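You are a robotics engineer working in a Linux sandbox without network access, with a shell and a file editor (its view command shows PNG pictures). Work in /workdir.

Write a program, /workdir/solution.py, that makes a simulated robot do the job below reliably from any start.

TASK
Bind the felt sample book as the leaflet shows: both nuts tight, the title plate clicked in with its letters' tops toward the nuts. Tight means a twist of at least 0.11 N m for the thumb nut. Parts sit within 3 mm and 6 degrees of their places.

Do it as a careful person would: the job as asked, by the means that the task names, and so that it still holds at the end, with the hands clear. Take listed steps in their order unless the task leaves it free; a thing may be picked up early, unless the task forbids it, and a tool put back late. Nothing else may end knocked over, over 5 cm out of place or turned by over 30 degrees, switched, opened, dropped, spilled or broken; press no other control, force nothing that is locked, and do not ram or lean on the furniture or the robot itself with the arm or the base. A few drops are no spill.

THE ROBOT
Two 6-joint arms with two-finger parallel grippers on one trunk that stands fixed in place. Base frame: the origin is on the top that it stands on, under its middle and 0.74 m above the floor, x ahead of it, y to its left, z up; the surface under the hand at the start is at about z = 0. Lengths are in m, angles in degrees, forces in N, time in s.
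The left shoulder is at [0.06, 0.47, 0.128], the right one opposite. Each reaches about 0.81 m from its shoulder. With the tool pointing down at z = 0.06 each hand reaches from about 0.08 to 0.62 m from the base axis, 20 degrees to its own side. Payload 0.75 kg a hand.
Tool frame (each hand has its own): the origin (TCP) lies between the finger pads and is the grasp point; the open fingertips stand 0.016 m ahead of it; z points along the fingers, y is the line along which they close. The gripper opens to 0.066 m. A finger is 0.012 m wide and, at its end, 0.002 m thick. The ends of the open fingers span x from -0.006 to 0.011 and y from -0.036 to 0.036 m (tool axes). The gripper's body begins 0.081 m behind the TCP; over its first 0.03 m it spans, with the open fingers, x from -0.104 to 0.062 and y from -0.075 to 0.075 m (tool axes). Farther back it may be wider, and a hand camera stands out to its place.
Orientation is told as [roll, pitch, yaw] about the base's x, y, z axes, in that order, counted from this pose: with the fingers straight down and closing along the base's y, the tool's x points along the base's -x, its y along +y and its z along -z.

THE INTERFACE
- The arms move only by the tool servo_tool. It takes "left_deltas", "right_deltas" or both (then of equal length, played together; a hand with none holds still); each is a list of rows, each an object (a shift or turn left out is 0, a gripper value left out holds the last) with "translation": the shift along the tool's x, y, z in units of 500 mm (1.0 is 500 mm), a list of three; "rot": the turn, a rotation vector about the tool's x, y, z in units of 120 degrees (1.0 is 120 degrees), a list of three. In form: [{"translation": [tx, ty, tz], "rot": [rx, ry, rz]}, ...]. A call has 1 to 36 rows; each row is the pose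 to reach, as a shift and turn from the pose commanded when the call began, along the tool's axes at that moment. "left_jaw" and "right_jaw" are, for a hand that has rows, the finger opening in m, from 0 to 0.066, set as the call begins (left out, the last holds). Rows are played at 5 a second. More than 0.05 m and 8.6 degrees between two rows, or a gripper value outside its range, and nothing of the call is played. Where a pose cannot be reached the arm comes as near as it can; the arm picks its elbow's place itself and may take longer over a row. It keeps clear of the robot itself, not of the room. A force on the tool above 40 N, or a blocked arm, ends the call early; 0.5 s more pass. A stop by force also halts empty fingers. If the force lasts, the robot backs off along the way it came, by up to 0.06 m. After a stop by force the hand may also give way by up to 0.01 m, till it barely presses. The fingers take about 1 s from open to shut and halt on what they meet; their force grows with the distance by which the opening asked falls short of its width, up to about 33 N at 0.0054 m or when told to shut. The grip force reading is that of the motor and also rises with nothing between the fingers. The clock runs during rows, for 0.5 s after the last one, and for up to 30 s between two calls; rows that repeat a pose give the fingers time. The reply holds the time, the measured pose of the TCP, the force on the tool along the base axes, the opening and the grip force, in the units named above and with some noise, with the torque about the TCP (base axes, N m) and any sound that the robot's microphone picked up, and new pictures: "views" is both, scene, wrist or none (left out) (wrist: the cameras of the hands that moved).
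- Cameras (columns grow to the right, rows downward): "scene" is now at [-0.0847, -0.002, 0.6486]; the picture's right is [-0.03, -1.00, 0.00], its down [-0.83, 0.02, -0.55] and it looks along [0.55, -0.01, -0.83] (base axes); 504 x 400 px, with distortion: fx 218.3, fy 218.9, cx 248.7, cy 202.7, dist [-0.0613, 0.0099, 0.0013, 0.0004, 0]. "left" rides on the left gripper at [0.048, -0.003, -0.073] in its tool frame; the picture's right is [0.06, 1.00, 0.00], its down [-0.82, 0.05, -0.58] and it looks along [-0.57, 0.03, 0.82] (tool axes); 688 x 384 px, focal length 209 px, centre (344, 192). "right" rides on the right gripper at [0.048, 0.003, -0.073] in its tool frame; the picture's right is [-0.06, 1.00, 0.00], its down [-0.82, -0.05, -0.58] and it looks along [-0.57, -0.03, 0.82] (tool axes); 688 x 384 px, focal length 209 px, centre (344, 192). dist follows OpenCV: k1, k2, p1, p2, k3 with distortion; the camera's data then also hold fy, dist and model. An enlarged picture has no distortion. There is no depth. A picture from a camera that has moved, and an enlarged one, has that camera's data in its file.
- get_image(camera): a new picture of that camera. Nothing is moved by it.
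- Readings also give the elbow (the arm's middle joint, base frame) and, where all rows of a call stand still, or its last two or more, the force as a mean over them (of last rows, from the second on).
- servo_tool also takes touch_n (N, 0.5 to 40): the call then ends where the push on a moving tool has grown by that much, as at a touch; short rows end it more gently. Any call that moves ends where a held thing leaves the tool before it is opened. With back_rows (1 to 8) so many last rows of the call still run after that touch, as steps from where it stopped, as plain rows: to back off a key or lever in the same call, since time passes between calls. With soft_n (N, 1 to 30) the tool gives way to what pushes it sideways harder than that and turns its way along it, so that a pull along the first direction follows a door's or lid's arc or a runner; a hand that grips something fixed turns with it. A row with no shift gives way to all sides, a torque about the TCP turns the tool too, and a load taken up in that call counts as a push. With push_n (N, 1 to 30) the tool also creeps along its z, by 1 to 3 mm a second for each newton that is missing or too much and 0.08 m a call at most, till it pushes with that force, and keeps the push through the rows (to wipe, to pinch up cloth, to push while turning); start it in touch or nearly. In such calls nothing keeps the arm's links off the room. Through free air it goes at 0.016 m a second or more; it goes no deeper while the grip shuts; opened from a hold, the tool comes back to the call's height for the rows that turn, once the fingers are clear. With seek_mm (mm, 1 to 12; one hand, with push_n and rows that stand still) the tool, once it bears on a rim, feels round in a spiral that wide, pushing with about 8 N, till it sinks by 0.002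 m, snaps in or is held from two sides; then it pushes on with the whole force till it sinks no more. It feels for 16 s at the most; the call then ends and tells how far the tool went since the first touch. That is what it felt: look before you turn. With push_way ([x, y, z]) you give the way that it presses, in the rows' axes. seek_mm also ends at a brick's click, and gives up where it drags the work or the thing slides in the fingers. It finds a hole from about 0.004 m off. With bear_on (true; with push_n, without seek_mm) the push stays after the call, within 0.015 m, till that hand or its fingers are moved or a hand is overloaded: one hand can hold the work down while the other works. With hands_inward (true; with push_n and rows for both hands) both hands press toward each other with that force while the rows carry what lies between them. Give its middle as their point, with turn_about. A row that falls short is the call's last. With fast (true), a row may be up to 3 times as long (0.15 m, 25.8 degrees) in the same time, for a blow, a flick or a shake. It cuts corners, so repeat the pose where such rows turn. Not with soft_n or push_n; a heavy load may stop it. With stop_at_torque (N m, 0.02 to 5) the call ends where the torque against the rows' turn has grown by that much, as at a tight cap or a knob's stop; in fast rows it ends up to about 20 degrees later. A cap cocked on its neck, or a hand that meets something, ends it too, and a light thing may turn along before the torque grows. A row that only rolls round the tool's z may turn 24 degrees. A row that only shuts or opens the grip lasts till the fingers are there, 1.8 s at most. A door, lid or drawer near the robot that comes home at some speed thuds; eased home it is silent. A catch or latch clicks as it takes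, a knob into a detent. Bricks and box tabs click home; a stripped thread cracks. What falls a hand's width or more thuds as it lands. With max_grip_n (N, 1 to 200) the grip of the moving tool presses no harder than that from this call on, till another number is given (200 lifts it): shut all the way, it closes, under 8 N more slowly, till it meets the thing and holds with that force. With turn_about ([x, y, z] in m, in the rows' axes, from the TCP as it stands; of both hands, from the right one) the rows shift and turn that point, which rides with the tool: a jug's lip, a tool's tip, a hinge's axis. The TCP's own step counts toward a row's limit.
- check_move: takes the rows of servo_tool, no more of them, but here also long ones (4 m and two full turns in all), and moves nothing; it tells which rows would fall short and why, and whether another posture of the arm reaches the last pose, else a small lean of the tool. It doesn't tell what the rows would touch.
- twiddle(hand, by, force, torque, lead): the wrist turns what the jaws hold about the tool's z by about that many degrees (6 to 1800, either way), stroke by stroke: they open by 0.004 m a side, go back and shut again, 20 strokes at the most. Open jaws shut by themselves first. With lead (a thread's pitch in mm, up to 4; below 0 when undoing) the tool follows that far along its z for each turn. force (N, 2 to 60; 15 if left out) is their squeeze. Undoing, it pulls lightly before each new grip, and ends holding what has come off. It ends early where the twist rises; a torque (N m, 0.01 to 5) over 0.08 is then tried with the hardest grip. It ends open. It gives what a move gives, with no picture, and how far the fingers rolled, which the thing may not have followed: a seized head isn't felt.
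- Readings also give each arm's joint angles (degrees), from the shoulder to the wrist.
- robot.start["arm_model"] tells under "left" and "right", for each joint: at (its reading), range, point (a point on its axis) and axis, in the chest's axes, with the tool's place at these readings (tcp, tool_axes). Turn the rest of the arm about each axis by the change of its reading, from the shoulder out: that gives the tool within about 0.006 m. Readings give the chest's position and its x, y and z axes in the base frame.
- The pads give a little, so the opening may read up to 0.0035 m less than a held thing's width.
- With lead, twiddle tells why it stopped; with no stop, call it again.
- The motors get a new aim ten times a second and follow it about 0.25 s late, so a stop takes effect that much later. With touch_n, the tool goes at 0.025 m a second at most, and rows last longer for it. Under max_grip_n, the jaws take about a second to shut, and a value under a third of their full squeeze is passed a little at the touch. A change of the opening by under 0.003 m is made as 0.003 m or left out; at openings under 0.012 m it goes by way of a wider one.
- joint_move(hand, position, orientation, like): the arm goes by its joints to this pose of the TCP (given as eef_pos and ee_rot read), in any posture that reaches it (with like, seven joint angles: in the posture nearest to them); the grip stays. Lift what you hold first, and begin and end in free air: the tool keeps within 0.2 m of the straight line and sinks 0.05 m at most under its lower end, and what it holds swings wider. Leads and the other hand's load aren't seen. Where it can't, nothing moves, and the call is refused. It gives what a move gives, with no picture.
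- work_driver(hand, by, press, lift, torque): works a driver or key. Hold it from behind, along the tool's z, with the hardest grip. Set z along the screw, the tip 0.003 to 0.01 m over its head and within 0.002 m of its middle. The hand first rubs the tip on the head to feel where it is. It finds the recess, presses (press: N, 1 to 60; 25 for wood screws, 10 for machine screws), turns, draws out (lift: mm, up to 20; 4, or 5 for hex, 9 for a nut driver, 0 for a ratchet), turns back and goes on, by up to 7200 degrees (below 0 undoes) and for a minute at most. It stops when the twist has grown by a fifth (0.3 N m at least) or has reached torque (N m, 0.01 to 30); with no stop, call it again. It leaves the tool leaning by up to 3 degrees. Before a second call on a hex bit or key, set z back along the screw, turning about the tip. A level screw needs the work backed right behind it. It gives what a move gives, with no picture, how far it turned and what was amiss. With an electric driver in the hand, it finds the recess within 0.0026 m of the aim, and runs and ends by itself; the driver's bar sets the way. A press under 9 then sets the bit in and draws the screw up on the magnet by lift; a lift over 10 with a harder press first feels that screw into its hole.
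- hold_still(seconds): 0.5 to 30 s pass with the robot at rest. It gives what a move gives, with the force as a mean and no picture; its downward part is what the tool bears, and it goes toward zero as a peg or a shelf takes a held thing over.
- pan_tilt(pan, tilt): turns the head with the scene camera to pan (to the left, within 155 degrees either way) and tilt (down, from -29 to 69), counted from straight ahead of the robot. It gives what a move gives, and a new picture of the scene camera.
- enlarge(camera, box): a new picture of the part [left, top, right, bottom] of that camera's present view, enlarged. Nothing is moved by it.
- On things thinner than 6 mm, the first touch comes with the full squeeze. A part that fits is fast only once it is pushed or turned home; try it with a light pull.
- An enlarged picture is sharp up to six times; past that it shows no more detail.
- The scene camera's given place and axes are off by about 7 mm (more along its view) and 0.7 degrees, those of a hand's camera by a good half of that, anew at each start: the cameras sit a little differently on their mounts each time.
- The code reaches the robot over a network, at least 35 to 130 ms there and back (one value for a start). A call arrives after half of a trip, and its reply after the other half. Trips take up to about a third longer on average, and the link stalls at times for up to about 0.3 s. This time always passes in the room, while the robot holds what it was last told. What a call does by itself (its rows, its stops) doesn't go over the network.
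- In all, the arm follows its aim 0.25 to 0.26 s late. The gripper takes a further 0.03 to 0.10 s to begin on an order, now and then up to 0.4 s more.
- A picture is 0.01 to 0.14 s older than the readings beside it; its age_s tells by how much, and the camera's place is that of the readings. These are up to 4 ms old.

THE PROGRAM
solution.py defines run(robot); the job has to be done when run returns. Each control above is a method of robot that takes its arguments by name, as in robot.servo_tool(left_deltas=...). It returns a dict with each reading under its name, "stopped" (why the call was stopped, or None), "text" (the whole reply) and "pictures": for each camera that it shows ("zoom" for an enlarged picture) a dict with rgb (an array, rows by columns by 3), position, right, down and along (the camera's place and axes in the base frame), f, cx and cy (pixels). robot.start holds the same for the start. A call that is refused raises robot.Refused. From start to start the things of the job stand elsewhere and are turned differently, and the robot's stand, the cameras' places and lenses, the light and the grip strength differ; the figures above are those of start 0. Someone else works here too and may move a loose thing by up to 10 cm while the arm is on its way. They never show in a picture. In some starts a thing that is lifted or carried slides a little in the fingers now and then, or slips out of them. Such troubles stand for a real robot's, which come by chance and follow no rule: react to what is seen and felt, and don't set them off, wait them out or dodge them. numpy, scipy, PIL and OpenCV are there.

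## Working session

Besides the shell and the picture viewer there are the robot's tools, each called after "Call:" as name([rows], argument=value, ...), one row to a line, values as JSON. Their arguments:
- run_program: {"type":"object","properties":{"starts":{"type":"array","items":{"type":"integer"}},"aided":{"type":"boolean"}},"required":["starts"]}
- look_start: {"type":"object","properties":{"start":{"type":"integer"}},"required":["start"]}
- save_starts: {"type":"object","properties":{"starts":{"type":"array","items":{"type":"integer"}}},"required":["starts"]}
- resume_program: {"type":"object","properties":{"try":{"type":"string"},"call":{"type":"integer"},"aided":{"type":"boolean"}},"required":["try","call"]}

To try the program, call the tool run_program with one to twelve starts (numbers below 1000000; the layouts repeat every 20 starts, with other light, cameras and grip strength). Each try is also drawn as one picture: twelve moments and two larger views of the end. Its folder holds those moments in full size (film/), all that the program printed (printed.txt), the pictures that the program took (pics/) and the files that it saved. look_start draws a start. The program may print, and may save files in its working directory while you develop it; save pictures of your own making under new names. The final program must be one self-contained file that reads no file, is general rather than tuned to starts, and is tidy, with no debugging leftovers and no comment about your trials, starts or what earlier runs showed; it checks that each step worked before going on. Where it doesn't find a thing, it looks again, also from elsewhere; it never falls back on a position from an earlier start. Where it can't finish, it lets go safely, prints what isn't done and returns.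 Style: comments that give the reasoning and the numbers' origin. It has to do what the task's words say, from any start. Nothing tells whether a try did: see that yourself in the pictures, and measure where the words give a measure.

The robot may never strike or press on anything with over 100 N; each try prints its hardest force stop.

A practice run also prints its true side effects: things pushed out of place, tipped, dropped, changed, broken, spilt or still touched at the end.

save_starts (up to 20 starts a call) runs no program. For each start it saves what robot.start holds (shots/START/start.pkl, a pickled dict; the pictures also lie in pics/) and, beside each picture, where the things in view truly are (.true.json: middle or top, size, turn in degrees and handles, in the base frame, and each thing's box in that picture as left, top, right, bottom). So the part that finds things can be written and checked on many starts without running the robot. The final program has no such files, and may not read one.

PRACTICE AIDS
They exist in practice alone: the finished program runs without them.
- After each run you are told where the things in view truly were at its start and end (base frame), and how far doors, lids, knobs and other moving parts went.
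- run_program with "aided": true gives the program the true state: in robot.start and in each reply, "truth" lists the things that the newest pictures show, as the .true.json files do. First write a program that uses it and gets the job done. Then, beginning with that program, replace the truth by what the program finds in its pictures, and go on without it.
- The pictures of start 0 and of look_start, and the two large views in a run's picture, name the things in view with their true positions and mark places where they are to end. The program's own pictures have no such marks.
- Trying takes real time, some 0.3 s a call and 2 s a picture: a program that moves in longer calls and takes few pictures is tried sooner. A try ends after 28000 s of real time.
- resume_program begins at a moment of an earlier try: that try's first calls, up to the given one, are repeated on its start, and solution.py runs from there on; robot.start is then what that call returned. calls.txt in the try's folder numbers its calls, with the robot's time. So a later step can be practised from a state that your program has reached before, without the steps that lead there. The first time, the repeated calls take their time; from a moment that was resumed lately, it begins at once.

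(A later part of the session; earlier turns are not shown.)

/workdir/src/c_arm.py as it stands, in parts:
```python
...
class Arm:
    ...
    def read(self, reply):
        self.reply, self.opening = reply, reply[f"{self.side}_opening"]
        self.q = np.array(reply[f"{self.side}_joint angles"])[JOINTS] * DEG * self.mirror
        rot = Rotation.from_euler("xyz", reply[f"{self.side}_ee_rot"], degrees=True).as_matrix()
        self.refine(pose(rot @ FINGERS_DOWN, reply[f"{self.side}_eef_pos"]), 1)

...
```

Call:
run_program(starts=[2,6,9,15])

```text
start 2: the program ran to its end; ended at 882 s after 702 calls; force stops 0; side effects: none; picture: runs/034_start2/film.png
truly, at the start (base frame, m): green sample leaf middle [0.275, 0.164, 0.022], turned -90.0 degrees; spacer strip middle [0.275, 0.325, 0.022], turned -90.0 degrees; blue sample leaf middle [0.455, -0.186, 0.022], turned -90.0 degrees; spacer strip middle [0.365, 0.325, 0.022], turned -90.0 degrees; red sample leaf middle [0.455, 0.164, 0.022], turned -90.0 degrees; spacer strip middle [0.455, 0.325, 0.022], turned -90.0 degrees; yellow sample leaf middle [0.275, -0.186, 0.022], turned -90.0 degrees; spacer strip middle [0.275, -0.345, 0.022], turned -90.0 degrees; pink sample leaf middle [0.365, 0.164, 0.022], turned -90.0 degrees; spacer strip middle [0.365, -0.345, 0.022], turned -90.0 degrees; front cover middle [0.365, -0.181, 0.023], turned -90.0 degrees; thumb nut middle [0.388, -0.089, 0.019], turned 163.0 degrees; thumb nut middle [0.395, -0.013, 0.019], turned 69.0 degrees; title plate middle [0.465, -0.01, 0.023], turned -90.0 degrees; back cover middle [0.305, -0.01, 0.033], turned -90.0 degrees; sample book kit board middle [0.365, -0.01, 0.01], turned -90.0 degrees
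truly, at the end (base frame, m): green sample leaf middle [0.303, -0.01, 0.019], turned -90.0 degrees; spacer strip middle [0.322, -0.009, 0.02], turned -90.0 degrees; blue sample leaf middle [0.303, -0.011, 0.024], turned -90.0 degrees; spacer strip middle [0.322, -0.009, 0.04], turned -90.0 degrees; red sample leaf middle [0.303, -0.01, 0.029], turned -90.0 degrees; spacer strip middle [0.322, -0.008, 0.03], turned -90.0 degrees; yellow sample leaf middle [0.303, -0.011, 0.034], turned -90.0 degrees; spacer strip middle [0.322, -0.009, 0.025], turned -90.0 degrees; pink sample leaf middle [0.304, -0.011, 0.039], turned -90.0 degrees; spacer strip middle [0.322, -0.009, 0.035], turned -90.0 degrees; front cover middle [0.304, -0.006, 0.044], turned -89.0 degrees; thumb nut middle [0.322, 0.031, 0.051], turned -73.0 degrees; thumb nut middle [0.322, -0.049, 0.051], turned 28.0 degrees; title plate middle [0.295, -0.006, 0.048], turned -89.0 degrees; back cover middle [0.304, -0.009, 0.033], turned -90.0 degrees; sample book kit board middle [0.365, -0.01, 0.01], turned -90.0 degrees
nut:0/0 thumb nut:22/33
   stroke nut -6.6 miss [-0.3  -0.47  0.4 ] went [-0.8  -0.41 -0.9 ] 0.016 [0.01 0.09 0.05 0.02 0.04 0.03 0.02 0.06 0.03 0.04 0.02 0.08]
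  look 94 call 625 left blur 0.3 met 0.95 of 394 back cover:0/0 thumb nut:0/0 thumb nut:15/29
   stroke nut -7.7 miss [-0.48  0.11 -0.1 ] went [-0.09 -0.32 -1.08] 0.0168 [-0.    0.01  0.04  0.03  0.05  0.08  0.03  0.01  0.06  0.04  0.02 -0.  ]
  look 95 call 642 left blur 0.3 met 0.94 of 403 back cover:0/0 thumb nut:0/0 thumb nut:16/31
   stroke nut -7.7 miss [-0.48 -0.79 -0.13] went [-1.42 -0.72 -0.91] 0.016 [0.01 0.06 0.05 0.07 0.02 0.04 0.02 0.03 0.01]
  look 96 call 656 left blur 0.3 met 0.96 of 392 back cover:0/0 thumb nut:0/0 thumb nut:17/27
   stroke nut -8.4 miss [0.33 0.34 0.23] went [ 0.21 -0.29 -0.41] 0.0156 [0.02 0.06 0.   0.02 0.07 0.06 0.15 0.17 0.2 ]
  look 97 call 670 left blur 0.6 met 0.95 of 343 back cover:17/22 thumb nut:0/0 thumb nut:18/22
CHECKPOINT 670 thumb nut
== title plate
  look 98 call 673 right blur 3.0 met 0.97 of 297 back cover:0/0 thumb nut:0/0 thumb nut:0/0
  ink 0.44317377 1.1531101
  look 99 call 675 right blur 0.9 met 0.96 of 224 back cover:0/0 thumb nut:0/0 thumb nut:0/0
  shut 0.0187 [  -0.38    3.2     6.18 1000.  ]
  look 100 call 682 right blur 1.0 met 0.87 of 362 back cover:28/28 title plate:37/37 thumb nut:28/47 thumb nut:0/0
   back moved [ 0.23  0.68 -0.02 -0.   -0.03 -0.01] grip [ 0.32  0.27 -1.07  0.45  0.6   0.28]
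   beside [-0.51 -1.93 18.36 -0.74 -0.34 -0.16] [0.6, 0.2, -0.4]
   aligned [ 0.42  0.37  2.27 -0.01  0.1   0.04] [0.8, 2.9, -1.4]
   engaged [ 0.9  -0.58 -0.03 -0.39  0.18 -0.23] [-0.3, -1.1, 1.2]
  look 101 call 688 right blur 0.6 met 0.80 of 326 back cover:0/0 title plate:38/39 thumb nut:28/55 thumb nut:0/0
   back moved [ 0.02 -0.   -0.02  0.01 -0.    0.04] grip [-0.05 -0.19 -0.35 -0.24  0.11 -0.14]
   seen [ 0.81 -0.87  0.58 -0.52  0.41 -0.07] [-0.3, -1.1, 1.2]
  look 102 call 691 right blur 0.7 met 0.85 of 478 back cover:0/0 thumb nut:33/48 thumb nut:3/5
  lies False 0.84 [ 0.12  0.03  0.13  0.02  0.04 -0.09]
  press 6 [-0.41  0.31  0.73  0.48 -0.21 -0.03] [1.8, 3.3, 13.5] None
  press 10 [-0.52  0.28  0.52  0.45 -0.21 -0.02] [-2.1, -4.1, 15.4] None
  press 14 [-0.94  0.26 -0.49  0.33 -0.13  0.04] [-0.8, -2.4, 20.7] snap
  look 103 call 701 right blur 1.4 met 0.93 of 597 back cover:57/57 thumb nut:27/53 thumb nut:19/31
  lies True 0.79 [-0.44 -0.33  0.67 -0.01 -0.33 -0.22]
CHECKPOINT 701 title plate
The book is bound.
real 1116 cpu 44

start 6: the program ran to its end; ended at 1149 s after 910 calls; force stops 0; side effects: none; picture: runs/034_start6/film.png
truly, at the start (base frame, m): green sample leaf middle [0.275, 0.114, 0.022], turned -90.0 degrees; spacer strip middle [0.275, 0.275, 0.022], turned -90.0 degrees; blue sample leaf middle [0.455, -0.236, 0.022], turned -90.0 degrees; spacer strip middle [0.365, 0.275, 0.022], turned -90.0 degrees; red sample leaf middle [0.455, 0.114, 0.022], turned -90.0 degrees; spacer strip middle [0.455, 0.275, 0.022], turned -90.0 degrees; yellow sample leaf middle [0.275, -0.236, 0.022], turned -90.0 degrees; spacer strip middle [0.275, -0.395, 0.022], turned -90.0 degrees; pink sample leaf middle [0.365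, 0.114, 0.022], turned -90.0 degrees; spacer strip middle [0.365, -0.395, 0.022], turned -90.0 degrees; front cover middle [0.365, -0.231, 0.023], turned -90.0 degrees; thumb nut middle [0.423, -0.029, 0.019], turned -172.0 degrees; thumb nut middle [0.387, -0.145, 0.019], turned 150.0 degrees; title plate middle [0.465, -0.06, 0.023], turned -90.0 degrees; back cover middle [0.305, -0.06, 0.033], turned -90.0 degrees; sample book kit board middle [0.365, -0.06, 0.01], turned -90.0 degrees
truly, at the end (base frame, m): green sample leaf middle [0.305, -0.062, 0.019], turned -90.0 degrees; blue sample leaf middle [0.305, -0.062, 0.024], turned -90.0 degrees; spacer strip middle [0.324, -0.061, 0.04], turned 90.0 degrees; red sample leaf middle [0.305, -0.062, 0.029], turned -90.0 degrees; yellow sample leaf middle [0.305, -0.062, 0.034], turned -90.0 degrees; pink sample leaf middle [0.306, -0.062, 0.039], turned -90.0 degrees; front cover middle [0.306, -0.057, 0.044], turned -90.0 degrees; thumb nut middle [0.324, -0.02, 0.051], turned 161.0 degrees; thumb nut middle [0.324, -0.1, 0.051], turned 114.0 degrees; title plate middle [0.297, -0.057, 0.048], turned -91.0 degrees; back cover middle [0.306, -0.06, 0.033], turned -90.0 degrees; sample book kit board middle [0.365, -0.06, 0.01], turned -90.0 degrees
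met 0.81 of 386 back cover:22/24 thumb nut:28/43 thumb nut:22/33
   stroke nut -9.6 miss [-0.42 -0.34 -0.51] went [-0.01 -0.1  -0.  ] 0.0158 [0.24 0.22]
  look 115 call 812 right blur 0.6 met 0.86 of 360 back cover:30/34 thumb nut:16/28 thumb nut:25/27
CHECKPOINT 812 thumb nut
== title plate
  look 116 call 814 right blur 2.7 met 0.94 of 302 back cover:0/0 thumb nut:0/0 thumb nut:0/0
  ink 0.43745545 1.2478822
  look 117 call 816 right blur 0.8 met 0.96 of 248 back cover:0/0 thumb nut:0/0 thumb nut:0/0
  shut 0.0189 [   0.52    3.37    4.43 1000.  ]
  look 118 call 833 right blur 0.9 met 0.88 of 378 back cover:0/0 title plate:35/48 thumb nut:0/0 thumb nut:24/45
   back moved [ 0.3  -0.09 -0.02  0.02 -0.01 -0.15] grip [ 0.06 -0.5  -0.29 -0.14  0.78  0.37]
   beside [-2.71 -0.87 18.14 -1.4   0.32 -0.39] [-1.7, -2.6, -2.4]
   aligned [ 0.93 -0.22  2.41 -0.64 -0.52 -0.68] [-0.8, -1.4, 0.1]
   engaged [ 1.08 -0.71 -0.05 -0.94 -0.39 -0.81] [0.4, 0.4, 0.4]
  look 119 call 861 right blur 0.6 met 0.90 of 384 back cover:0/0 title plate:44/54 thumb nut:0/0 thumb nut:26/50
   back moved [ 0.79  0.55 -0.03  0.01 -0.01  0.44] grip [ 0.8  -0.39 -1.94 -0.33  1.24 -0.91]
   seen [ 0.98 -2.47  2.11 -2.2  -0.23 -0.25] [0.4, 0.4, 0.4]
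  look 120 call 864 right blur 0.5 met 0.93 of 384 back cover:0/0 title plate:45/46 thumb nut:0/0 thumb nut:26/50
   back moved [ 0.06 -0.02 -0.01  0.01 -0.02  0.06] grip [-0.72  0.52  1.73  0.22 -1.03  0.75]
   beside [-1.55  0.21 18.3   0.79 -0.27 -1.11] [-1.4, -2.2, -2.0]
   aligned [ 1.17 -0.1   2.75 -0.67 -0.39 -0.68] [-0.1, 1.6, -0.6]
   engaged [ 0.26 -0.21  0.39 -1.03 -0.22 -0.63] [-1.8, -4.4, 0.3]
  look 121 call 892 right blur 0.5 met 0.92 of 417 back cover:0/0 title plate:46/50 thumb nut:0/0 thumb nut:27/56
   back moved [ 0.11  0.83 -0.01 -0.   -0.02  0.04] grip [-0.24 -0.1   0.23 -0.01 -0.58  0.08]
   seen [ 0.48 -1.37  0.39 -0.5  -0.15 -0.73] [-1.8, -4.4, 0.3]
  look 122 call 895 right blur 0.7 met 0.91 of 570 back cover:0/0 thumb nut:6/8 thumb nut:32/56
  lies True 0.82 [ 0.24 -0.06  0.64 -0.01 -0.01 -0.15]
  press 6 [ 0.35  0.15 -0.48 -0.07 -0.91 -0.62] [0.2, -0.5, 10.5] None
  press 10 [ 0.25  0.05 -0.58 -0.09 -0.9  -0.62] [0.3, 0.7, 17.6] None
  press 14 [ 0.35  0.2  -1.41 -0.18 -0.95 -0.59] [-0.1, -1.4, 19.4] snap
  look 123 call 909 right blur 1.2 met 0.94 of 600 back cover:0/0 thumb nut:20/31 thumb nut:34/56
  lies True 0.79 [ 0.2  -0.56  0.61 -0.01  0.05 -0.57]
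CHECKPOINT 909 title plate
The book is bound.
real 1419 cpu 61

start 9: the program ran to its end; ended at 1008 s after 738 calls; force stops 0; side effects: none; picture: runs/034_start9/film.png
truly, at the start (base frame, m): green sample leaf middle [0.275, 0.164, 0.022], turned -90.0 degrees; spacer strip middle [0.275, 0.325, 0.022], turned -90.0 degrees; blue sample leaf middle [0.455, -0.186, 0.022], turned -90.0 degrees; spacer strip middle [0.365, 0.325, 0.022], turned -90.0 degrees; red sample leaf middle [0.455, 0.164, 0.022], turned -90.0 degrees; spacer strip middle [0.455, 0.325, 0.022], turned -90.0 degrees; yellow sample leaf middle [0.275, -0.186, 0.022], turned -90.0 degrees; spacer strip middle [0.275, -0.345, 0.022], turned -90.0 degrees; pink sample leaf middle [0.365, 0.164, 0.022], turned -90.0 degrees; spacer strip middle [0.365, -0.345, 0.022], turned -90.0 degrees; front cover middle [0.365, -0.181, 0.023], turned -90.0 degrees; thumb nut middle [0.5, -0.034, 0.019], turned 167.0 degrees; thumb nut middle [0.432, -0.089, 0.019], turned -44.0 degrees; title plate middle [0.465, -0.01, 0.023], turned -90.0 degrees; back cover middle [0.305, -0.01, 0.033], turned -90.0 degrees; sample book kit board middle [0.365, -0.01, 0.01], turned -90.0 degrees
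truly, at the end (base frame, m): green sample leaf middle [0.304, -0.01, 0.019], turned -90.0 degrees; blue sample leaf middle [0.304, -0.01, 0.024], turned -90.0 degrees; red sample leaf middle [0.304, -0.01, 0.029], turned -90.0 degrees; yellow sample leaf middle [0.304, -0.011, 0.034], turned -90.0 degrees; pink sample leaf middle [0.304, -0.01, 0.039], turned -90.0 degrees; front cover middle [0.305, -0.004, 0.044], turned -90.0 degrees; thumb nut middle [0.322, 0.031, 0.051], turned 156.0 degrees; thumb nut middle [0.322, -0.049, 0.051], turned -78.0 degrees; title plate middle [0.296, -0.004, 0.048], turned -90.0 degrees; back cover middle [0.304, -0.009, 0.033], turned -90.0 degrees; sample book kit board middle [0.365, -0.01, 0.01], turned -90.0 degrees
all 650 left blur 0.3 met 0.96 of 398 back cover:0/0 thumb nut:0/0 thumb nut:19/31
   stroke nut -8.8 miss [-0.34 -0.86 -0.05] went [ 0.72 -2.79  0.57] 0.016 [ 0.02  0.03 -0.02 -0.03]
  look 108 call 659 left blur 0.3 met 0.97 of 400 back cover:0/0 thumb nut:0/0 thumb nut:20/28
   stroke nut -9.1 miss [-0.93  0.15  0.33] went [-1.6  -0.61 -0.3 ] 0.0168 [ 0.04  0.01 -0.01  0.03  0.06  0.02 -0.01  0.01 -0.01]
  look 109 call 673 left blur 0.3 met 0.96 of 388 back cover:0/0 thumb nut:0/0 thumb nut:17/27
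   stroke nut -9.6 miss [ 0.79  0.42 -0.67] went [ 0.35 -0.97 -0.98] 0.0156 [ 0.02 -0.02 -0.02  0.03  0.   -0.01 -0.03  0.03  0.04]
  look 110 call 687 left blur 0.3 met 0.97 of 392 back cover:0/0 thumb nut:0/0 thumb nut:17/26
   stroke nut -10.1 miss [-0.49  0.2   0.17] went [ 0.66 -1.08  0.22] 0.016 [0.01 0.06 0.2  0.19]
  look 111 call 696 left blur 0.6 met 0.94 of 437 back cover:43/43 thumb nut:11/26 thumb nut:13/22
CHECKPOINT 696 thumb nut
== title plate
  look 112 call 699 right blur 2.3 met 0.97 of 299 back cover:0/0 thumb nut:0/0 thumb nut:0/0
  ink 0.41810438 1.1988251
  look 113 call 701 right blur 0.9 met 0.94 of 232 back cover:0/0 thumb nut:0/0 thumb nut:0/0
  shut 0.0187 [   0.25    3.43    5.76 1000.  ]
  look 114 call 710 right blur 1.0 met 0.91 of 343 back cover:0/0 title plate:37/38 thumb nut:25/45 thumb nut:0/0
   back moved [ 0.85  0.17 -0.03  0.01  0.01 -0.33] grip [-0.01 -0.01 -1.02 -0.07  0.78  0.22]
   beside [-1.02 -3.71 18.27 -1.36  0.38  0.23] [-1.4, -2.0, -1.7]
   aligned [ 0.25 -0.39  3.33 -0.15 -0.04 -0.06] [-0.5, 0.0, -1.3]
   engaged [ 0.45 -0.32  0.41 -0.05  0.07 -0.09] [-1.6, -0.1, 1.5]
  look 115 call 721 right blur 0.6 met 0.79 of 352 back cover:0/0 title plate:37/39 thumb nut:24/55 thumb nut:0/0
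   back moved [ 0.51  0.24 -0.03  0.    0.01  0.09] grip [ 0.04 -0.32 -0.62  0.96  0.95 -0.42]
   seen [ 0.51 -0.95  1.26 -1.02 -0.96 -0.07] [-1.6, -0.1, 1.5]
  look 116 call 724 right blur 0.7 met 0.89 of 486 back cover:0/0 thumb nut:28/48 thumb nut:4/5
  lies False 0.87 [-0.1   0.    0.05 -0.   -0.04  0.05]
  press 6 [ 0.    0.48 -1.44  0.46 -0.21 -0.01] [0.6, 2.7, 14.6] None
  press 10 [-0.19  0.47 -1.64  0.44 -0.2  -0.  ] [-1.8, -2.5, 16.3] None
  press 14 [ 0.01  0.48 -2.53  0.39 -0.25  0.01] [-0.4, -0.9, 21.8] snap
  look 117 call 737 right blur 1.5 met 0.93 of 585 back cover:0/0 thumb nut:36/54 thumb nut:19/32
  lies True 0.82 [ 0.1   0.07  0.83 -0.01 -0.14  0.08]
CHECKPOINT 737 title plate
The book is bound.
real 1191 cpu 59

start 15: the program ran to its end; ended at 946 s after 719 calls; force stops 0; side effects: none; picture: runs/034_start15/film.png
truly, at the start (base frame, m): green sample leaf middle [0.225, 0.214, 0.022], turned -90.0 degrees; spacer strip middle [0.225, 0.375, 0.022], turned -90.0 degrees; blue sample leaf middle [0.405, -0.136, 0.022], turned -90.0 degrees; spacer strip middle [0.315, 0.375, 0.022], turned -90.0 degrees; red sample leaf middle [0.405, 0.214, 0.022], turned -90.0 degrees; spacer strip middle [0.405, 0.375, 0.022], turned -90.0 degrees; yellow sample leaf middle [0.225, -0.136, 0.022], turned -90.0 degrees; spacer strip middle [0.225, -0.295, 0.022], turned -90.0 degrees; pink sample leaf middle [0.315, 0.214, 0.022], turned -90.0 degrees; spacer strip middle [0.315, -0.295, 0.022], turned -90.0 degrees; front cover middle [0.315, -0.131, 0.023], turned -90.0 degrees; thumb nut middle [0.361, 0.122, 0.019], turned -5.0 degrees; thumb nut middle [0.308, -0.005, 0.019], turned 48.0 degrees; title plate middle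 [0.415, 0.04, 0.023], turned -90.0 degrees; sample book kit board middle [0.315, 0.04, 0.01], turned -90.0 degrees; back cover middle [0.255, 0.04, 0.033], turned -90.0 degrees
truly, at the end (base frame, m): green sample leaf middle [0.255, 0.037, 0.019], turned -90.0 degrees; blue sample leaf middle [0.256, 0.037, 0.024], turned -90.0 degrees; red sample leaf middle [0.256, 0.037, 0.029], turned -90.0 degrees; yellow sample leaf middle [0.255, 0.037, 0.034], turned -90.0 degrees; pink sample leaf middle [0.255, 0.037, 0.039], turned -90.0 degrees; front cover middle [0.256, 0.042, 0.044], turned -90.0 degrees; thumb nut middle [0.274, 0.079, 0.051], turned -55.0 degrees; thumb nut middle [0.274, -0.001, 0.051], turned 75.0 degrees; title plate middle [0.247, 0.042, 0.048], turned -89.0 degrees; back cover middle [0.256, 0.039, 0.033], turned -90.0 degrees; sample book kit board middle [0.315, 0.04, 0.01], turned -90.0 degrees
16  0.06  0.03] [-2.5, 3.9, -1.3]
   engaged [-0.23 -0.19  1.72  0.22 -0.05 -0.02] [-0.9, 4.0, 0.6]
  look 98 call 682 left blur 0.6 met 0.97 of 342 back cover:0/0 title plate:38/38 thumb nut:27/37 thumb nut:0/0
   back moved [ 0.22 -0.06 -0.02 -0.02 -0.    0.17] grip [ 0.1   0.01 -0.25  0.07  0.15 -0.24]
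   beside [ 0.2  -0.24 19.15  0.31  0.18  0.34] [-0.3, 1.3, -0.6]
   aligned [ 0.42 -0.02  2.74  0.32  0.05  0.1 ] [-0.2, 1.9, 1.3]
   engaged [-0.24 -0.07  2.01  0.36  0.26  0.12] [-2.2, 3.6, 2.2]
   engaged [-0.23 -0.18  2.01  0.37  0.25  0.02] [-1.1, 1.9, 3.1]
   engaged [-0.2  -0.18  2.02  0.39  0.18 -0.  ] [-1.6, 2.4, 3.2]
  look 99 call 690 left blur 0.5 met 0.97 of 341 back cover:0/0 title plate:40/41 thumb nut:28/38 thumb nut:0/0
   back moved [ 0.36  0.03 -0.02 -0.02  0.    0.09] grip [ 0.04 -0.05 -0.04 -0.12  0.13  0.16]
   beside [-0.3  -0.5  19.47  0.13 -0.03 -0.3 ] [-0.6, 0.8, -1.1]
   aligned [-0.37  0.39  3.18  0.15  0.09  0.07] [-0.3, -0.7, -0.7]
   engaged [-0.37 -0.23  2.07  0.11  0.01  0.08] [-2.4, 5.6, 3.7]
   engaged [-0.39 -0.22  2.16  0.12  0.07  0.1 ] [-1.5, 3.0, 2.9]
   engaged [-0.42 -0.21  2.15  0.1   0.14  0.08] [-1.3, 3.7, 3.3]
  look 100 call 700 left blur 0.4 met 0.95 of 352 back cover:0/0 title plate:34/37 thumb nut:28/39 thumb nut:0/0
   back moved [-0.07 -0.01 -0.01 -0.02 -0.01 -0.08] grip [-0.52  0.2   1.29  0.22 -1.12  0.09]
   beside [ 2.33 -2.02 18.44 -1.02 -0.1  -0.21] [2.0, 0.1, -0.6]
   aligned [-0.23 -0.15  1.71  0.08  0.25 -0.13] [0.5, -0.5, -1.5]
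   engaged [-0.57  0.2   1.13  0.32  0.16 -0.27] [-1.1, 2.4, 1.0]
   engaged [ 0.01 -0.58  0.94  0.14  0.14  0.23] [-2.1, 4.4, 1.4]
  look 101 call 705 left blur 0.5 met 0.89 of 360 back cover:0/0 title plate:22/40 thumb nut:27/43 thumb nut:0/0
   back moved [ 0.12 -0.26 -0.01  0.02 -0.   -0.12] grip [ 0.07 -0.04 -0.93 -0.52  0.78 -0.32]
   seen [ 0.53 -0.12  1.34  1.02 -0.36  0.72] [-2.1, 4.4, 1.4]
  look 102 call 708 left blur 0.8 met 0.94 of 506 back cover:0/0 thumb nut:32/54 thumb nut:5/9
  lies True 0.83 [ 0.17 -0.23  0.83  0.01  0.04  0.27]
  press 6 [ 0.52 -1.27  2.23 -0.62 -0.31 -0.19] [-0.3, 0.8, 12.8] None
  press 10 [ 0.72 -0.97  2.34 -0.57 -0.3  -0.18] [-1.4, 2.1, 17.4] None
  press 14 [ 0.3  -0.95  1.04 -0.56 -0.24 -0.18] [-1.4, 2.5, 20.3] snap
  look 103 call 718 left blur 1.4 met 0.91 of 606 back cover:0/17 thumb nut:39/52 thumb nut:21/32
  lies True 0.80 [-0.04 -0.06  0.28  0.07  0.04  0.38]
CHECKPOINT 718 title plate
The book is bound.
real 1414 cpu 44
```

```bash
cd /workdir; cat > tools/summ.py <<'E'
import sys,re,glob
for pat in sys.argv[1:]:
  for d in sorted(glob.glob(f'/workdir/runs/{pat}*')):
    t=open(d+'/printed.txt').read(); print('##',d.split('/')[-1], re.findall(r'fingers.*',t)[:2] if '-v' in sys.argv else '')
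    row=[]
    for part in t.split('\n== ')[1:]:
        name=part.split('\n')[0]; c=lambda w:len(re.findall(r'\n +'+w,part))
        s=f"{name[:8]}:{c('beside')}"+(f"/{c('ledge')}" if c('ledge')>1 else '')+(f" s{c('stroke')}d{c('dry')}" if 'nut' in name else '')
        row.append(s)
        for l in part.split('\n')[1:]:
            if l and not l.startswith(' ') and not l.startswith('CHECK') or 'STOPPED' in l: row.append('\n   !! '+l[:150]+'\n  ')
    print('  ',' | '.join(row))
E
python tools/summ.py 034; grep -h "friction\|stroke\|dry" runs/034_*/printed.txt | cut -c1-190
```

```text
## 034_start15 
   green le:1 | spacer 1:1 | blue lea:1 | spacer 2:1 | red leaf:1 | spacer 3:1/2 | yellow l:1 | spacer 4:1 | pink lea:1 | spacer 5:1 | front co:1 | thumb nu:1 s9d2 | thumb nu:1 s8d0 | title pl:6 | 
   !! The book is bound.
   | 
   !! real 1414 cpu 44
  
## 034_start2 
   green le:1 | spacer 1:1 | blue lea:1 | spacer 2:1/2 | red leaf:1 | spacer 3:1/2 | yellow l:1 | spacer 4:1/2 | pink lea:1 | spacer 5:2/3 | front co:1 | thumb nu:1 s9d0 | thumb nu:1 s8d1 | title pl:1 | 
   !! The book is bound.
   | 
   !! real 1116 cpu 44
  
## 034_start6 
   green le:1 | spacer 1:1 | blue lea:1 | spacer 2:1 | red leaf:1/5 | spacer 3:1/6 | yellow l:1 | spacer 4:1 | pink lea:1 | spacer 5:2 | 
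   !! spacer 5: it is not where it was
   | 
   !!   STOPPED 377 servo_tool stopped in row 16 (left hand): the held thing left the tool; the commanded pose is now the measured one
   | 
   !! spacer 5: stopped in row 16 (left hand): the held thing left the tool; the commanded pose is now the measured one
   | 
   !!   STOPPED 405 servo_tool stopped in row 5 (left hand): the held thing left the tool; the commanded pose is now the measured one
   | 
   !! spacer 5: stopped in row 5 (left hand): the held thing left the tool; the commanded pose is now the measured one
   | front co:1 | thumb nu:1 s9d2 | thumb nu:2 s9d0 | title pl:2 | 
   !! The book is bound.
   | 
   !! real 1419 cpu 61
  
## 034_start9 
   green le:1 | spacer 1:1 | blue lea:1 | spacer 2:1 | red leaf:1 | spacer 3:1/2 | yellow l:1 | spacer 4:1 | pink lea:1 | spacer 5:1 | 
   !! spacer 5: it is not where it was
   | 
   !! spacer 5: the fingers missed it
   | 
   !!   STOPPED 266 servo_tool stopped in row 2 (left hand): the held thing left the tool; the commanded pose is now the measured one
   | 
   !! spacer 5: stopped in row 2 (left hand): the held thing left the tool; the commanded pose is now the measured one
   | 
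   !! spacer 5: the fingers missed it
   | front co:1 | thumb nu:1 s9d0 | thumb nu:2 s10d2 | title pl:1 | 
   !! The book is bound.
   | 
   !! real 1191 cpu 59
  
   friction [ 0.02 -0.05 -0.03 -0.01 -0.05 -0.01] [ 0.33  0.35 -0.13  0.15 -0.54 -0.07]
   stroke nut -3.7 miss [ 0.23  0.58 -0.6 ] went [ 1.03  0.74 -0.77] 0.0165 [ 0.04  0.08  0.01  0.03  0.01  0.04  0.02  0.02  0.05  0.    0.02 -0.03]
   stroke nut -4.4 miss [-1.09  0.31 -0.26] went [ 0.49  0.2  -0.59] 0.0158 [ 0.06 -0.02  0.02 -0.01  0.02  0.04  0.05  0.01 -0.02]
   stroke nut -4.9 miss [-1.31 -0.31  0.14] went [-0.61 -0.01 -0.7 ] 0.0155 [ 0.07 -0.04  0.03  0.04  0.02  0.    0.    0.04  0.03]
   stroke nut -5.3 miss [-1.46 -0.14  0.35] went [-0.44 -0.01 -0.52] 0.0155 [ 0.02  0.03 -0.    0.04 -0.02  0.03  0.04  0.08  0.09  0.11  0.16  0.18]
   dry [ 1.83 -1.04  0.46]
   stroke nut -5.9 miss [-1.26 -0.28 -0.1 ] went [-0.25 -0.21 -0.82] 0.0155 [ 0.05  0.04  0.02  0.03  0.03 -0.    0.02  0.04  0.01]
   stroke nut -6.5 miss [-1.22 -0.46 -0.02] went [-0.42  0.11 -0.89] 0.0155 [0.04 0.03 0.03 0.03 0.02 0.06 0.07 0.03 0.  ]
   stroke nut -6.7 miss [ 0.51 -0.42  0.09] went [ 0.52 -0.45 -0.48] 0.0155 [ 0.06  0.07  0.07  0.02 -0.    0.03  0.03  0.06  0.02]
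   stroke nut -7.6 miss [ 1.34 -0.75  0.32] went [ 0.01 -0.86 -0.65] 0.0158 [0.03 0.08 0.05 0.07 0.03 0.05 0.07 0.11 0.03 0.01 0.04 0.06 0.13 0.12 0.31]
   dry [ 3.13  1.36 -2.68]
   stroke nut -8.4 miss [-0.62  1.05 -1.53] went [-0.98  0.14 -0.26] 0.0158 [0.16 0.2  0.18]
   friction [ 0.05  0.02 -0.02 -0.   -0.05 -0.  ] [-0.31  0.03  0.09  0.19  0.06  0.05]
   stroke nut -4.9 miss [0.58 1.09 0.15] went [ 0.23  0.17 -0.56] 0.0168 [ 0.02  0.02  0.03  0.08  0.02  0.01  0.05 -0.02  0.02  0.02  0.03  0.06]
   stroke nut -5.6 miss [-0.9  -1.22 -0.64] went [-0.2  -0.17 -0.88] 0.0158 [ 0.01  0.08  0.03  0.02  0.04  0.03  0.03  0.    0.03  0.05  0.02 -0.  ]
   stroke nut -6.2 miss [-0.78 -0.97 -0.9 ] went [-0.61 -0.4  -0.91] 0.0168 [ 0.08  0.05  0.07  0.06  0.02  0.1   0.   -0.   -0.01  0.03  0.03 -0.01  0.04  0.02]
   stroke nut -6.8 miss [0.19 1.02 0.21] went [ 1.94 -0.19 -0.82] 0.0158 [0.04 0.03 0.01 0.02 0.03 0.07 0.02 0.01 0.02]
   stroke nut -7.4 miss [-0.8   0.31  0.63] went [-0.67 -0.72 -0.75] 0.0155 [0.02 0.01 0.04 0.   0.   0.02 0.06 0.05 0.03]
   stroke nut -7.9 miss [-0.43 -0.95 -0.05] went [-1.14 -0.23 -0.37] 0.0155 [ 0.02  0.02  0.05  0.04  0.04 -0.    0.03  0.01  0.04]
   stroke nut -8.5 miss [ 0.27 -0.62 -0.23] went [ 0.66 -0.79 -0.44] 0.0155 [ 0.06  0.03  0.02  0.04  0.01  0.05  0.01  0.02 -0.02]
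   stroke nut -9.1 miss [-0.33 -0.13 -0.02] went [ 0.72  0.2  -0.88] 0.0155 [ 0.01 -0.01  0.04  0.03  0.06  0.    0.1   0.17  0.14  0.18  0.23]
   friction [-0.01  0.03 -0.   -0.02  0.01  0.02] [-0.31 -0.04  0.02 -0.07 -0.23 -0.1 ]
   stroke nut -4.8 miss [ 0.02 -0.27  0.23] went [ 0.51 -0.8  -0.49] 0.0156 [0.   0.02 0.05 0.04 0.04 0.02 0.   0.02 0.05]
   stroke nut -5.5 miss [1.1  0.17 0.  ] went [ 1.7  -1.31 -0.6 ] 0.016 [0.05 0.04 0.07 0.   0.01 0.04 0.04 0.04 0.02]
   stroke nut -6.1 miss [-0.21 -0.63 -0.33] went [-0.33 -0.5  -0.62] 0.0156 [ 0.06  0.07  0.03  0.01  0.06  0.   -0.02  0.02  0.05]
   stroke nut -6.4 miss [ 1.02  0.3  -0.26] went [ 1.19 -0.68 -0.59] 0.016 [ 0.02 -0.02  0.03  0.03  0.02 -0.01  0.01  0.06  0.02]
   stroke nut -7.2 miss [-0.04  0.56 -0.21] went [ 0.31 -0.01 -0.6 ] 0.0156 [-0.02  0.04  0.07 -0.02  0.    0.02  0.02  0.05  0.02]
   stroke nut -7.7 miss [-0.19 -1.47 -0.36] went [-2.59 -1.11 -0.41] 0.0156 [ 0.07 -0.01  0.    0.07 -0.01  0.02  0.02  0.01  0.    0.01]
   stroke nut -8.1 miss [ 0.88  0.17 -0.11] went [ 0.98 -0.54 -0.71] 0.0168 [ 0.02  0.05  0.    0.04  0.02  0.    0.01  0.02 -0.02]
   stroke nut -8.8 miss [-0.44 -0.05  0.16] went [-0.48 -0.31 -0.7 ] 0.0168 [-0.01  0.06  0.02  0.02  0.03 -0.02 -0.03 -0.    0.  ]
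   stroke nut -9.4 miss [ 0.34 -0.63  0.43] went [ 0.35 -0.33 -0.58] 0.0156 [-0.02  0.05  0.06  0.06  0.14  0.15  0.08 -0.02  0.11  0.17  0.22  0.26]
   friction [ 0.   -0.04  0.02 -0.01 -0.02 -0.03] [-0.78  1.    0.02  0.1  -0.22 -0.04]
   dry [ 1.29 -0.39  1.56]
   stroke nut -4.3 miss [-1.35  0.49 -0.01] went [ 0.4   0.64 -0.34] 0.0156 [0.06 0.08 0.03 0.06 0.02 0.03 0.01 0.06 0.06 0.04 0.05 0.06]
   stroke nut -4.7 miss [-1.4  -0.05  0.11] went [-0.72 -0.32 -0.69] 0.0168 [0.04 0.05 0.03 0.   0.04 0.02 0.03 0.05 0.04]
   stroke nut -5.6 miss [-0.61 -0.13  0.44] went [-0.4 -0.7 -0.7] 0.0168 [0.07 0.03 0.04 0.01 0.02 0.07 0.02 0.04 0.05]
   stroke nut -6.1 miss [-0.57  0.33  0.41] went [-0.    0.28 -0.61] 0.0168 [ 0.02  0.01  0.    0.08  0.04  0.01  0.01 -0.01  0.02  0.06  0.04  0.05]
   stroke nut -6.6 miss [-0.3  -0.47  0.4 ] went [-0.8  -0.41 -0.9 ] 0.016 [0.01 0.09 0.05 0.02 0.04 0.03 0.02 0.06 0.03 0.04 0.02 0.08]
   stroke nut -7.7 miss [-0.48  0.11 -0.1 ] went [-0.09 -0.32 -1.08] 0.0168 [-0.    0.01  0.04  0.03  0.05  0.08  0.03  0.01  0.06  0.04  0.02 -0.  ]
   stroke nut -7.7 miss [-0.48 -0.79 -0.13] went [-1.42 -0.72 -0.91] 0.016 [0.01 0.06 0.05 0.07 0.02 0.04 0.02 0.03 0.01]
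   stroke nut -8.4 miss [0.33 0.34 0.23] went [ 0.21 -0.29 -0.41] 0.0156 [0.02 0.06 0.   0.02 0.07 0.06 0.15 0.17 0.2 ]
   friction [ 0.01 -0.03 -0.01 -0.02 -0.03 -0.02] [-0.76  0.12  0.03  0.   -0.11 -0.07]
   dry [0.83 1.95 3.89]
   dry [-1.11 -1.32 -1.68]
   stroke nut -4.2 miss [ 0.87  0.01 -0.47] went [-0.26 -1.33 -0.62] 0.0167 [-0.    0.06  0.07  0.01  0.01  0.02  0.04  0.05  0.04  0.05  0.03  0.05]
   stroke nut -4.4 miss [-0.35 -0.04  0.11] went [-0.14 -0.54 -0.73] 0.0158 [0.03 0.04 0.01 0.03 0.03 0.05 0.03 0.06 0.04]
   stroke nut -4.6 miss [ 0.2  -0.28 -0.06] went [-0.24  0.4  -0.72] 0.0158 [ 0.03  0.02  0.04  0.01  0.04 -0.01  0.02  0.04  0.  ]
   stroke nut -5.5 miss [ 0.54  0.22 -0.09] went [ 0.64 -0.33 -0.64] 0.0158 [ 0.05  0.04  0.04  0.05  0.08  0.03  0.08  0.02 -0.    0.04  0.04  0.05 -0.  ]
   stroke nut -6.5 miss [-0.61 -0.51 -0.14] went [-1.1   0.57 -0.55] 0.0158 [0.04 0.03 0.06 0.03 0.03 0.04 0.06 0.05 0.02]
   stroke nut -7.3 miss [-0.11 -0.45  0.22] went [ 0.33 -0.57 -0.59] 0.0158 [0.11 0.03 0.02 0.04 0.01 0.06 0.07 0.03 0.06 0.02 0.06 0.03 0.01 0.03]
   stroke nut -8.1 miss [ 0.02  0.04 -0.06] went [ 1.2  -0.36 -1.4 ] 0.0167 [0.06 0.04 0.06 0.05 0.06 0.04 0.05 0.06 0.05]
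   stroke nut -8.9 miss [-0.01  0.06  0.08] went [ 0.05  0.62 -0.79] 0.0158 [0.06 0.04 0.07 0.04 0.01 0.01 0.06 0.03 0.04 0.02 0.11 0.15]
   stroke nut -9.0 miss [1.29 0.33 0.03] went [0.65 0.48 0.07] 0.0158 [0.2  0.22]
   friction [ 0.03 -0.01  0.01  0.04  0.02  0.  ] [-0.74  0.15  0.08  0.   -0.13 -0.06]
   stroke nut -4.7 miss [0.2  0.02 1.42] went [-0.04 -0.21 -0.7 ] 0.0158 [ 0.07  0.01  0.02  0.03  0.03  0.01 -0.04 -0.03 -0.01 -0.01  0.01  0.05]
   stroke nut -5.3 miss [ 0.18 -0.26  0.91] went [ 0.75 -0.7  -0.7 ] 0.0167 [ 0.05 -0.01 -0.05 -0.02  0.    0.01  0.03 -0.01 -0.03]
   stroke nut -5.8 miss [0.21 0.71 0.54] went [ 1.31 -1.06 -0.57] 0.0167 [ 0.04 -0.06 -0.03 -0.05 -0.01  0.01 -0.02  0.03 -0.02]
   stroke nut -6.7 miss [-0.21 -0.65 -0.16] went [ 0.82 -0.53 -0.32] 0.0167 [ 0.06 -0.02  0.02 -0.01 -0.    0.02 -0.04 -0.01  0.05]
   stroke nut -7.2 miss [-0.09 -0.7  -0.83] went [ 0.46 -0.4  -0.51] 0.0167 [ 0.02 -0.    0.01 -0.04 -0.01  0.04  0.01  0.01 -0.  ]
   stroke nut -7.7 miss [ 0.47  0.38 -0.73] went [ 1.1  -0.05 -0.68] 0.0158 [ 0.04 -0.03  0.04 -0.02 -0.04 -0.01 -0.    0.02  0.02]
   stroke nut -8.5 miss [-0.06 -0.68 -0.3 ] went [ 0.5  -0.36 -0.63] 0.0158 [ 0.02 -0.04  0.01 -0.   -0.03  0.01  0.03  0.02  0.01]
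   stroke nut -9.0 miss [ 0.21 -0.13 -0.86] went [ 0.01 -0.11 -0.53] 0.0158 [-0.    0.02 -0.04  0.02 -0.02 -0.01 -0.03  0.12  0.08  0.09  0.13  0.16]
   stroke nut -9.6 miss [-0.42 -0.34 -0.51] went [-0.01 -0.1  -0.  ] 0.0158 [0.24 0.22]
   friction [-0.06 -0.01  0.01 -0.01  0.02  0.02] [-1.2   0.54  0.16  0.13  0.01  0.13]
   stroke nut -4.1 miss [ 0.26 -0.08  1.29] went [ 0.06 -1.09 -0.58] 0.0168 [0.04 0.05 0.02 0.04 0.03 0.04 0.04 0.05 0.02]
   stroke nut -4.8 miss [-0.01 -0.56  0.28] went [-0.64 -1.18 -0.38] 0.0168 [ 0.04  0.05  0.02  0.07  0.05  0.03  0.01 -0.01  0.01]
   stroke nut -5.5 miss [ 0.22 -0.07  0.2 ] went [ 0.07 -0.54 -0.29] 0.0168 [ 0.04 -0.    0.02  0.01  0.03  0.02  0.    0.03  0.02]
   stroke nut -6.0 miss [-0.28  0.22 -0.1 ] went [ 0.61 -0.96 -0.18] 0.0168 [ 0.02  0.05  0.04 -0.01  0.02  0.02  0.02 -0.01  0.01]
   stroke nut -6.3 miss [ 0.01  0.19 -0.8 ] went [-0.37 -0.25 -0.78] 0.0168 [ 0.05  0.02  0.03  0.05  0.01 -0.    0.    0.04  0.05]
   stroke nut -7.2 miss [ 0.29 -0.45 -0.17] went [ 0.31 -0.61 -1.9 ] 0.0164 [0.04 0.01 0.03 0.02 0.03 0.   0.01 0.02 0.02]
   stroke nut -7.8 miss [ 0.5   0.37 -0.49] went [ 0.51  0.15 -0.69] 0.0164 [ 0.04  0.04  0.03 -0.   -0.02  0.04  0.    0.03  0.06]
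   stroke nut -8.5 miss [-0.23  0.11 -0.26] went [-0.69 -0.64 -0.78] 0.0156 [0.01 0.03 0.01 0.01 0.02 0.02 0.03 0.04 0.1 ]
   stroke nut -9.0 miss [ 0.39 -1.18 -0.64] went [ 0.01 -0.12 -0.09] 0.0156 [0.13 0.21 0.25]
   friction [-0.02  0.   -0.    0.01  0.02  0.01] [-0.51  0.85  0.01  0.01 -0.15 -0.04]
   dry [-2.77  0.15 -1.87]
   dry [-2.45  0.43 -1.45]
   stroke nut -5.3 miss [-1.06  0.11 -0.18] went [-1.66 -0.52 -0.5 ] 0.0168 [ 0.02  0.04  0.03  0.03  0.    0.04  0.03 -0.    0.03]
   stroke nut -6.3 miss [0.75 0.37 0.15] went [-0.38 -0.6  -0.4 ] 0.0168 [ 0.01  0.01  0.03  0.03  0.03 -0.01  0.02  0.03 -0.03]
   stroke nut -6.7 miss [0.18 0.91 0.41] went [-0.5 -0.2 -0.8] 0.0168 [ 0.04  0.    0.02  0.02  0.   -0.02  0.01  0.03  0.01]
   stroke nut -7.0 miss [-0.57 -0.35  0.68] went [-0.68 -1.22 -0.46] 0.0156 [ 0.01  0.01 -0.01  0.02  0.01  0.01 -0.01 -0.03 -0.  ]
   stroke nut -7.8 miss [ 0.08 -0.33 -0.17] went [ 0.19 -3.12 -0.22] 0.016 [ 0.06  0.    0.   -0.02 -0.01]
   stroke nut -8.0 miss [-0.73  0.75  0.22] went [-0.73 -0.2  -0.1 ] 0.0156 [ 0.01  0.01  0.02 -0.01  0.04  0.05  0.03  0.04  0.01]
   stroke nut -8.8 miss [-0.34 -0.86 -0.05] went [ 0.72 -2.79  0.57] 0.016 [ 0.02  0.03 -0.02 -0.03]
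   stroke nut -9.1 miss [-0.93  0.15  0.33] went [-1.6  -0.61 -0.3 ] 0.0168 [ 0.04  0.01 -0.01  0.03  0.06  0.02 -0.01  0.01 -0.01]
   stroke nut -9.6 miss [ 0.79  0.42 -0.67] went [ 0.35 -0.97 -0.98] 0.0156 [ 0.02 -0.02 -0.02  0.03  0.   -0.01 -0.03  0.03  0.04]
   stroke nut -10.1 miss [-0.49  0.2   0.17] went [ 0.66 -1.08  0.22] 0.016 [0.01 0.06 0.2  0.19]
```

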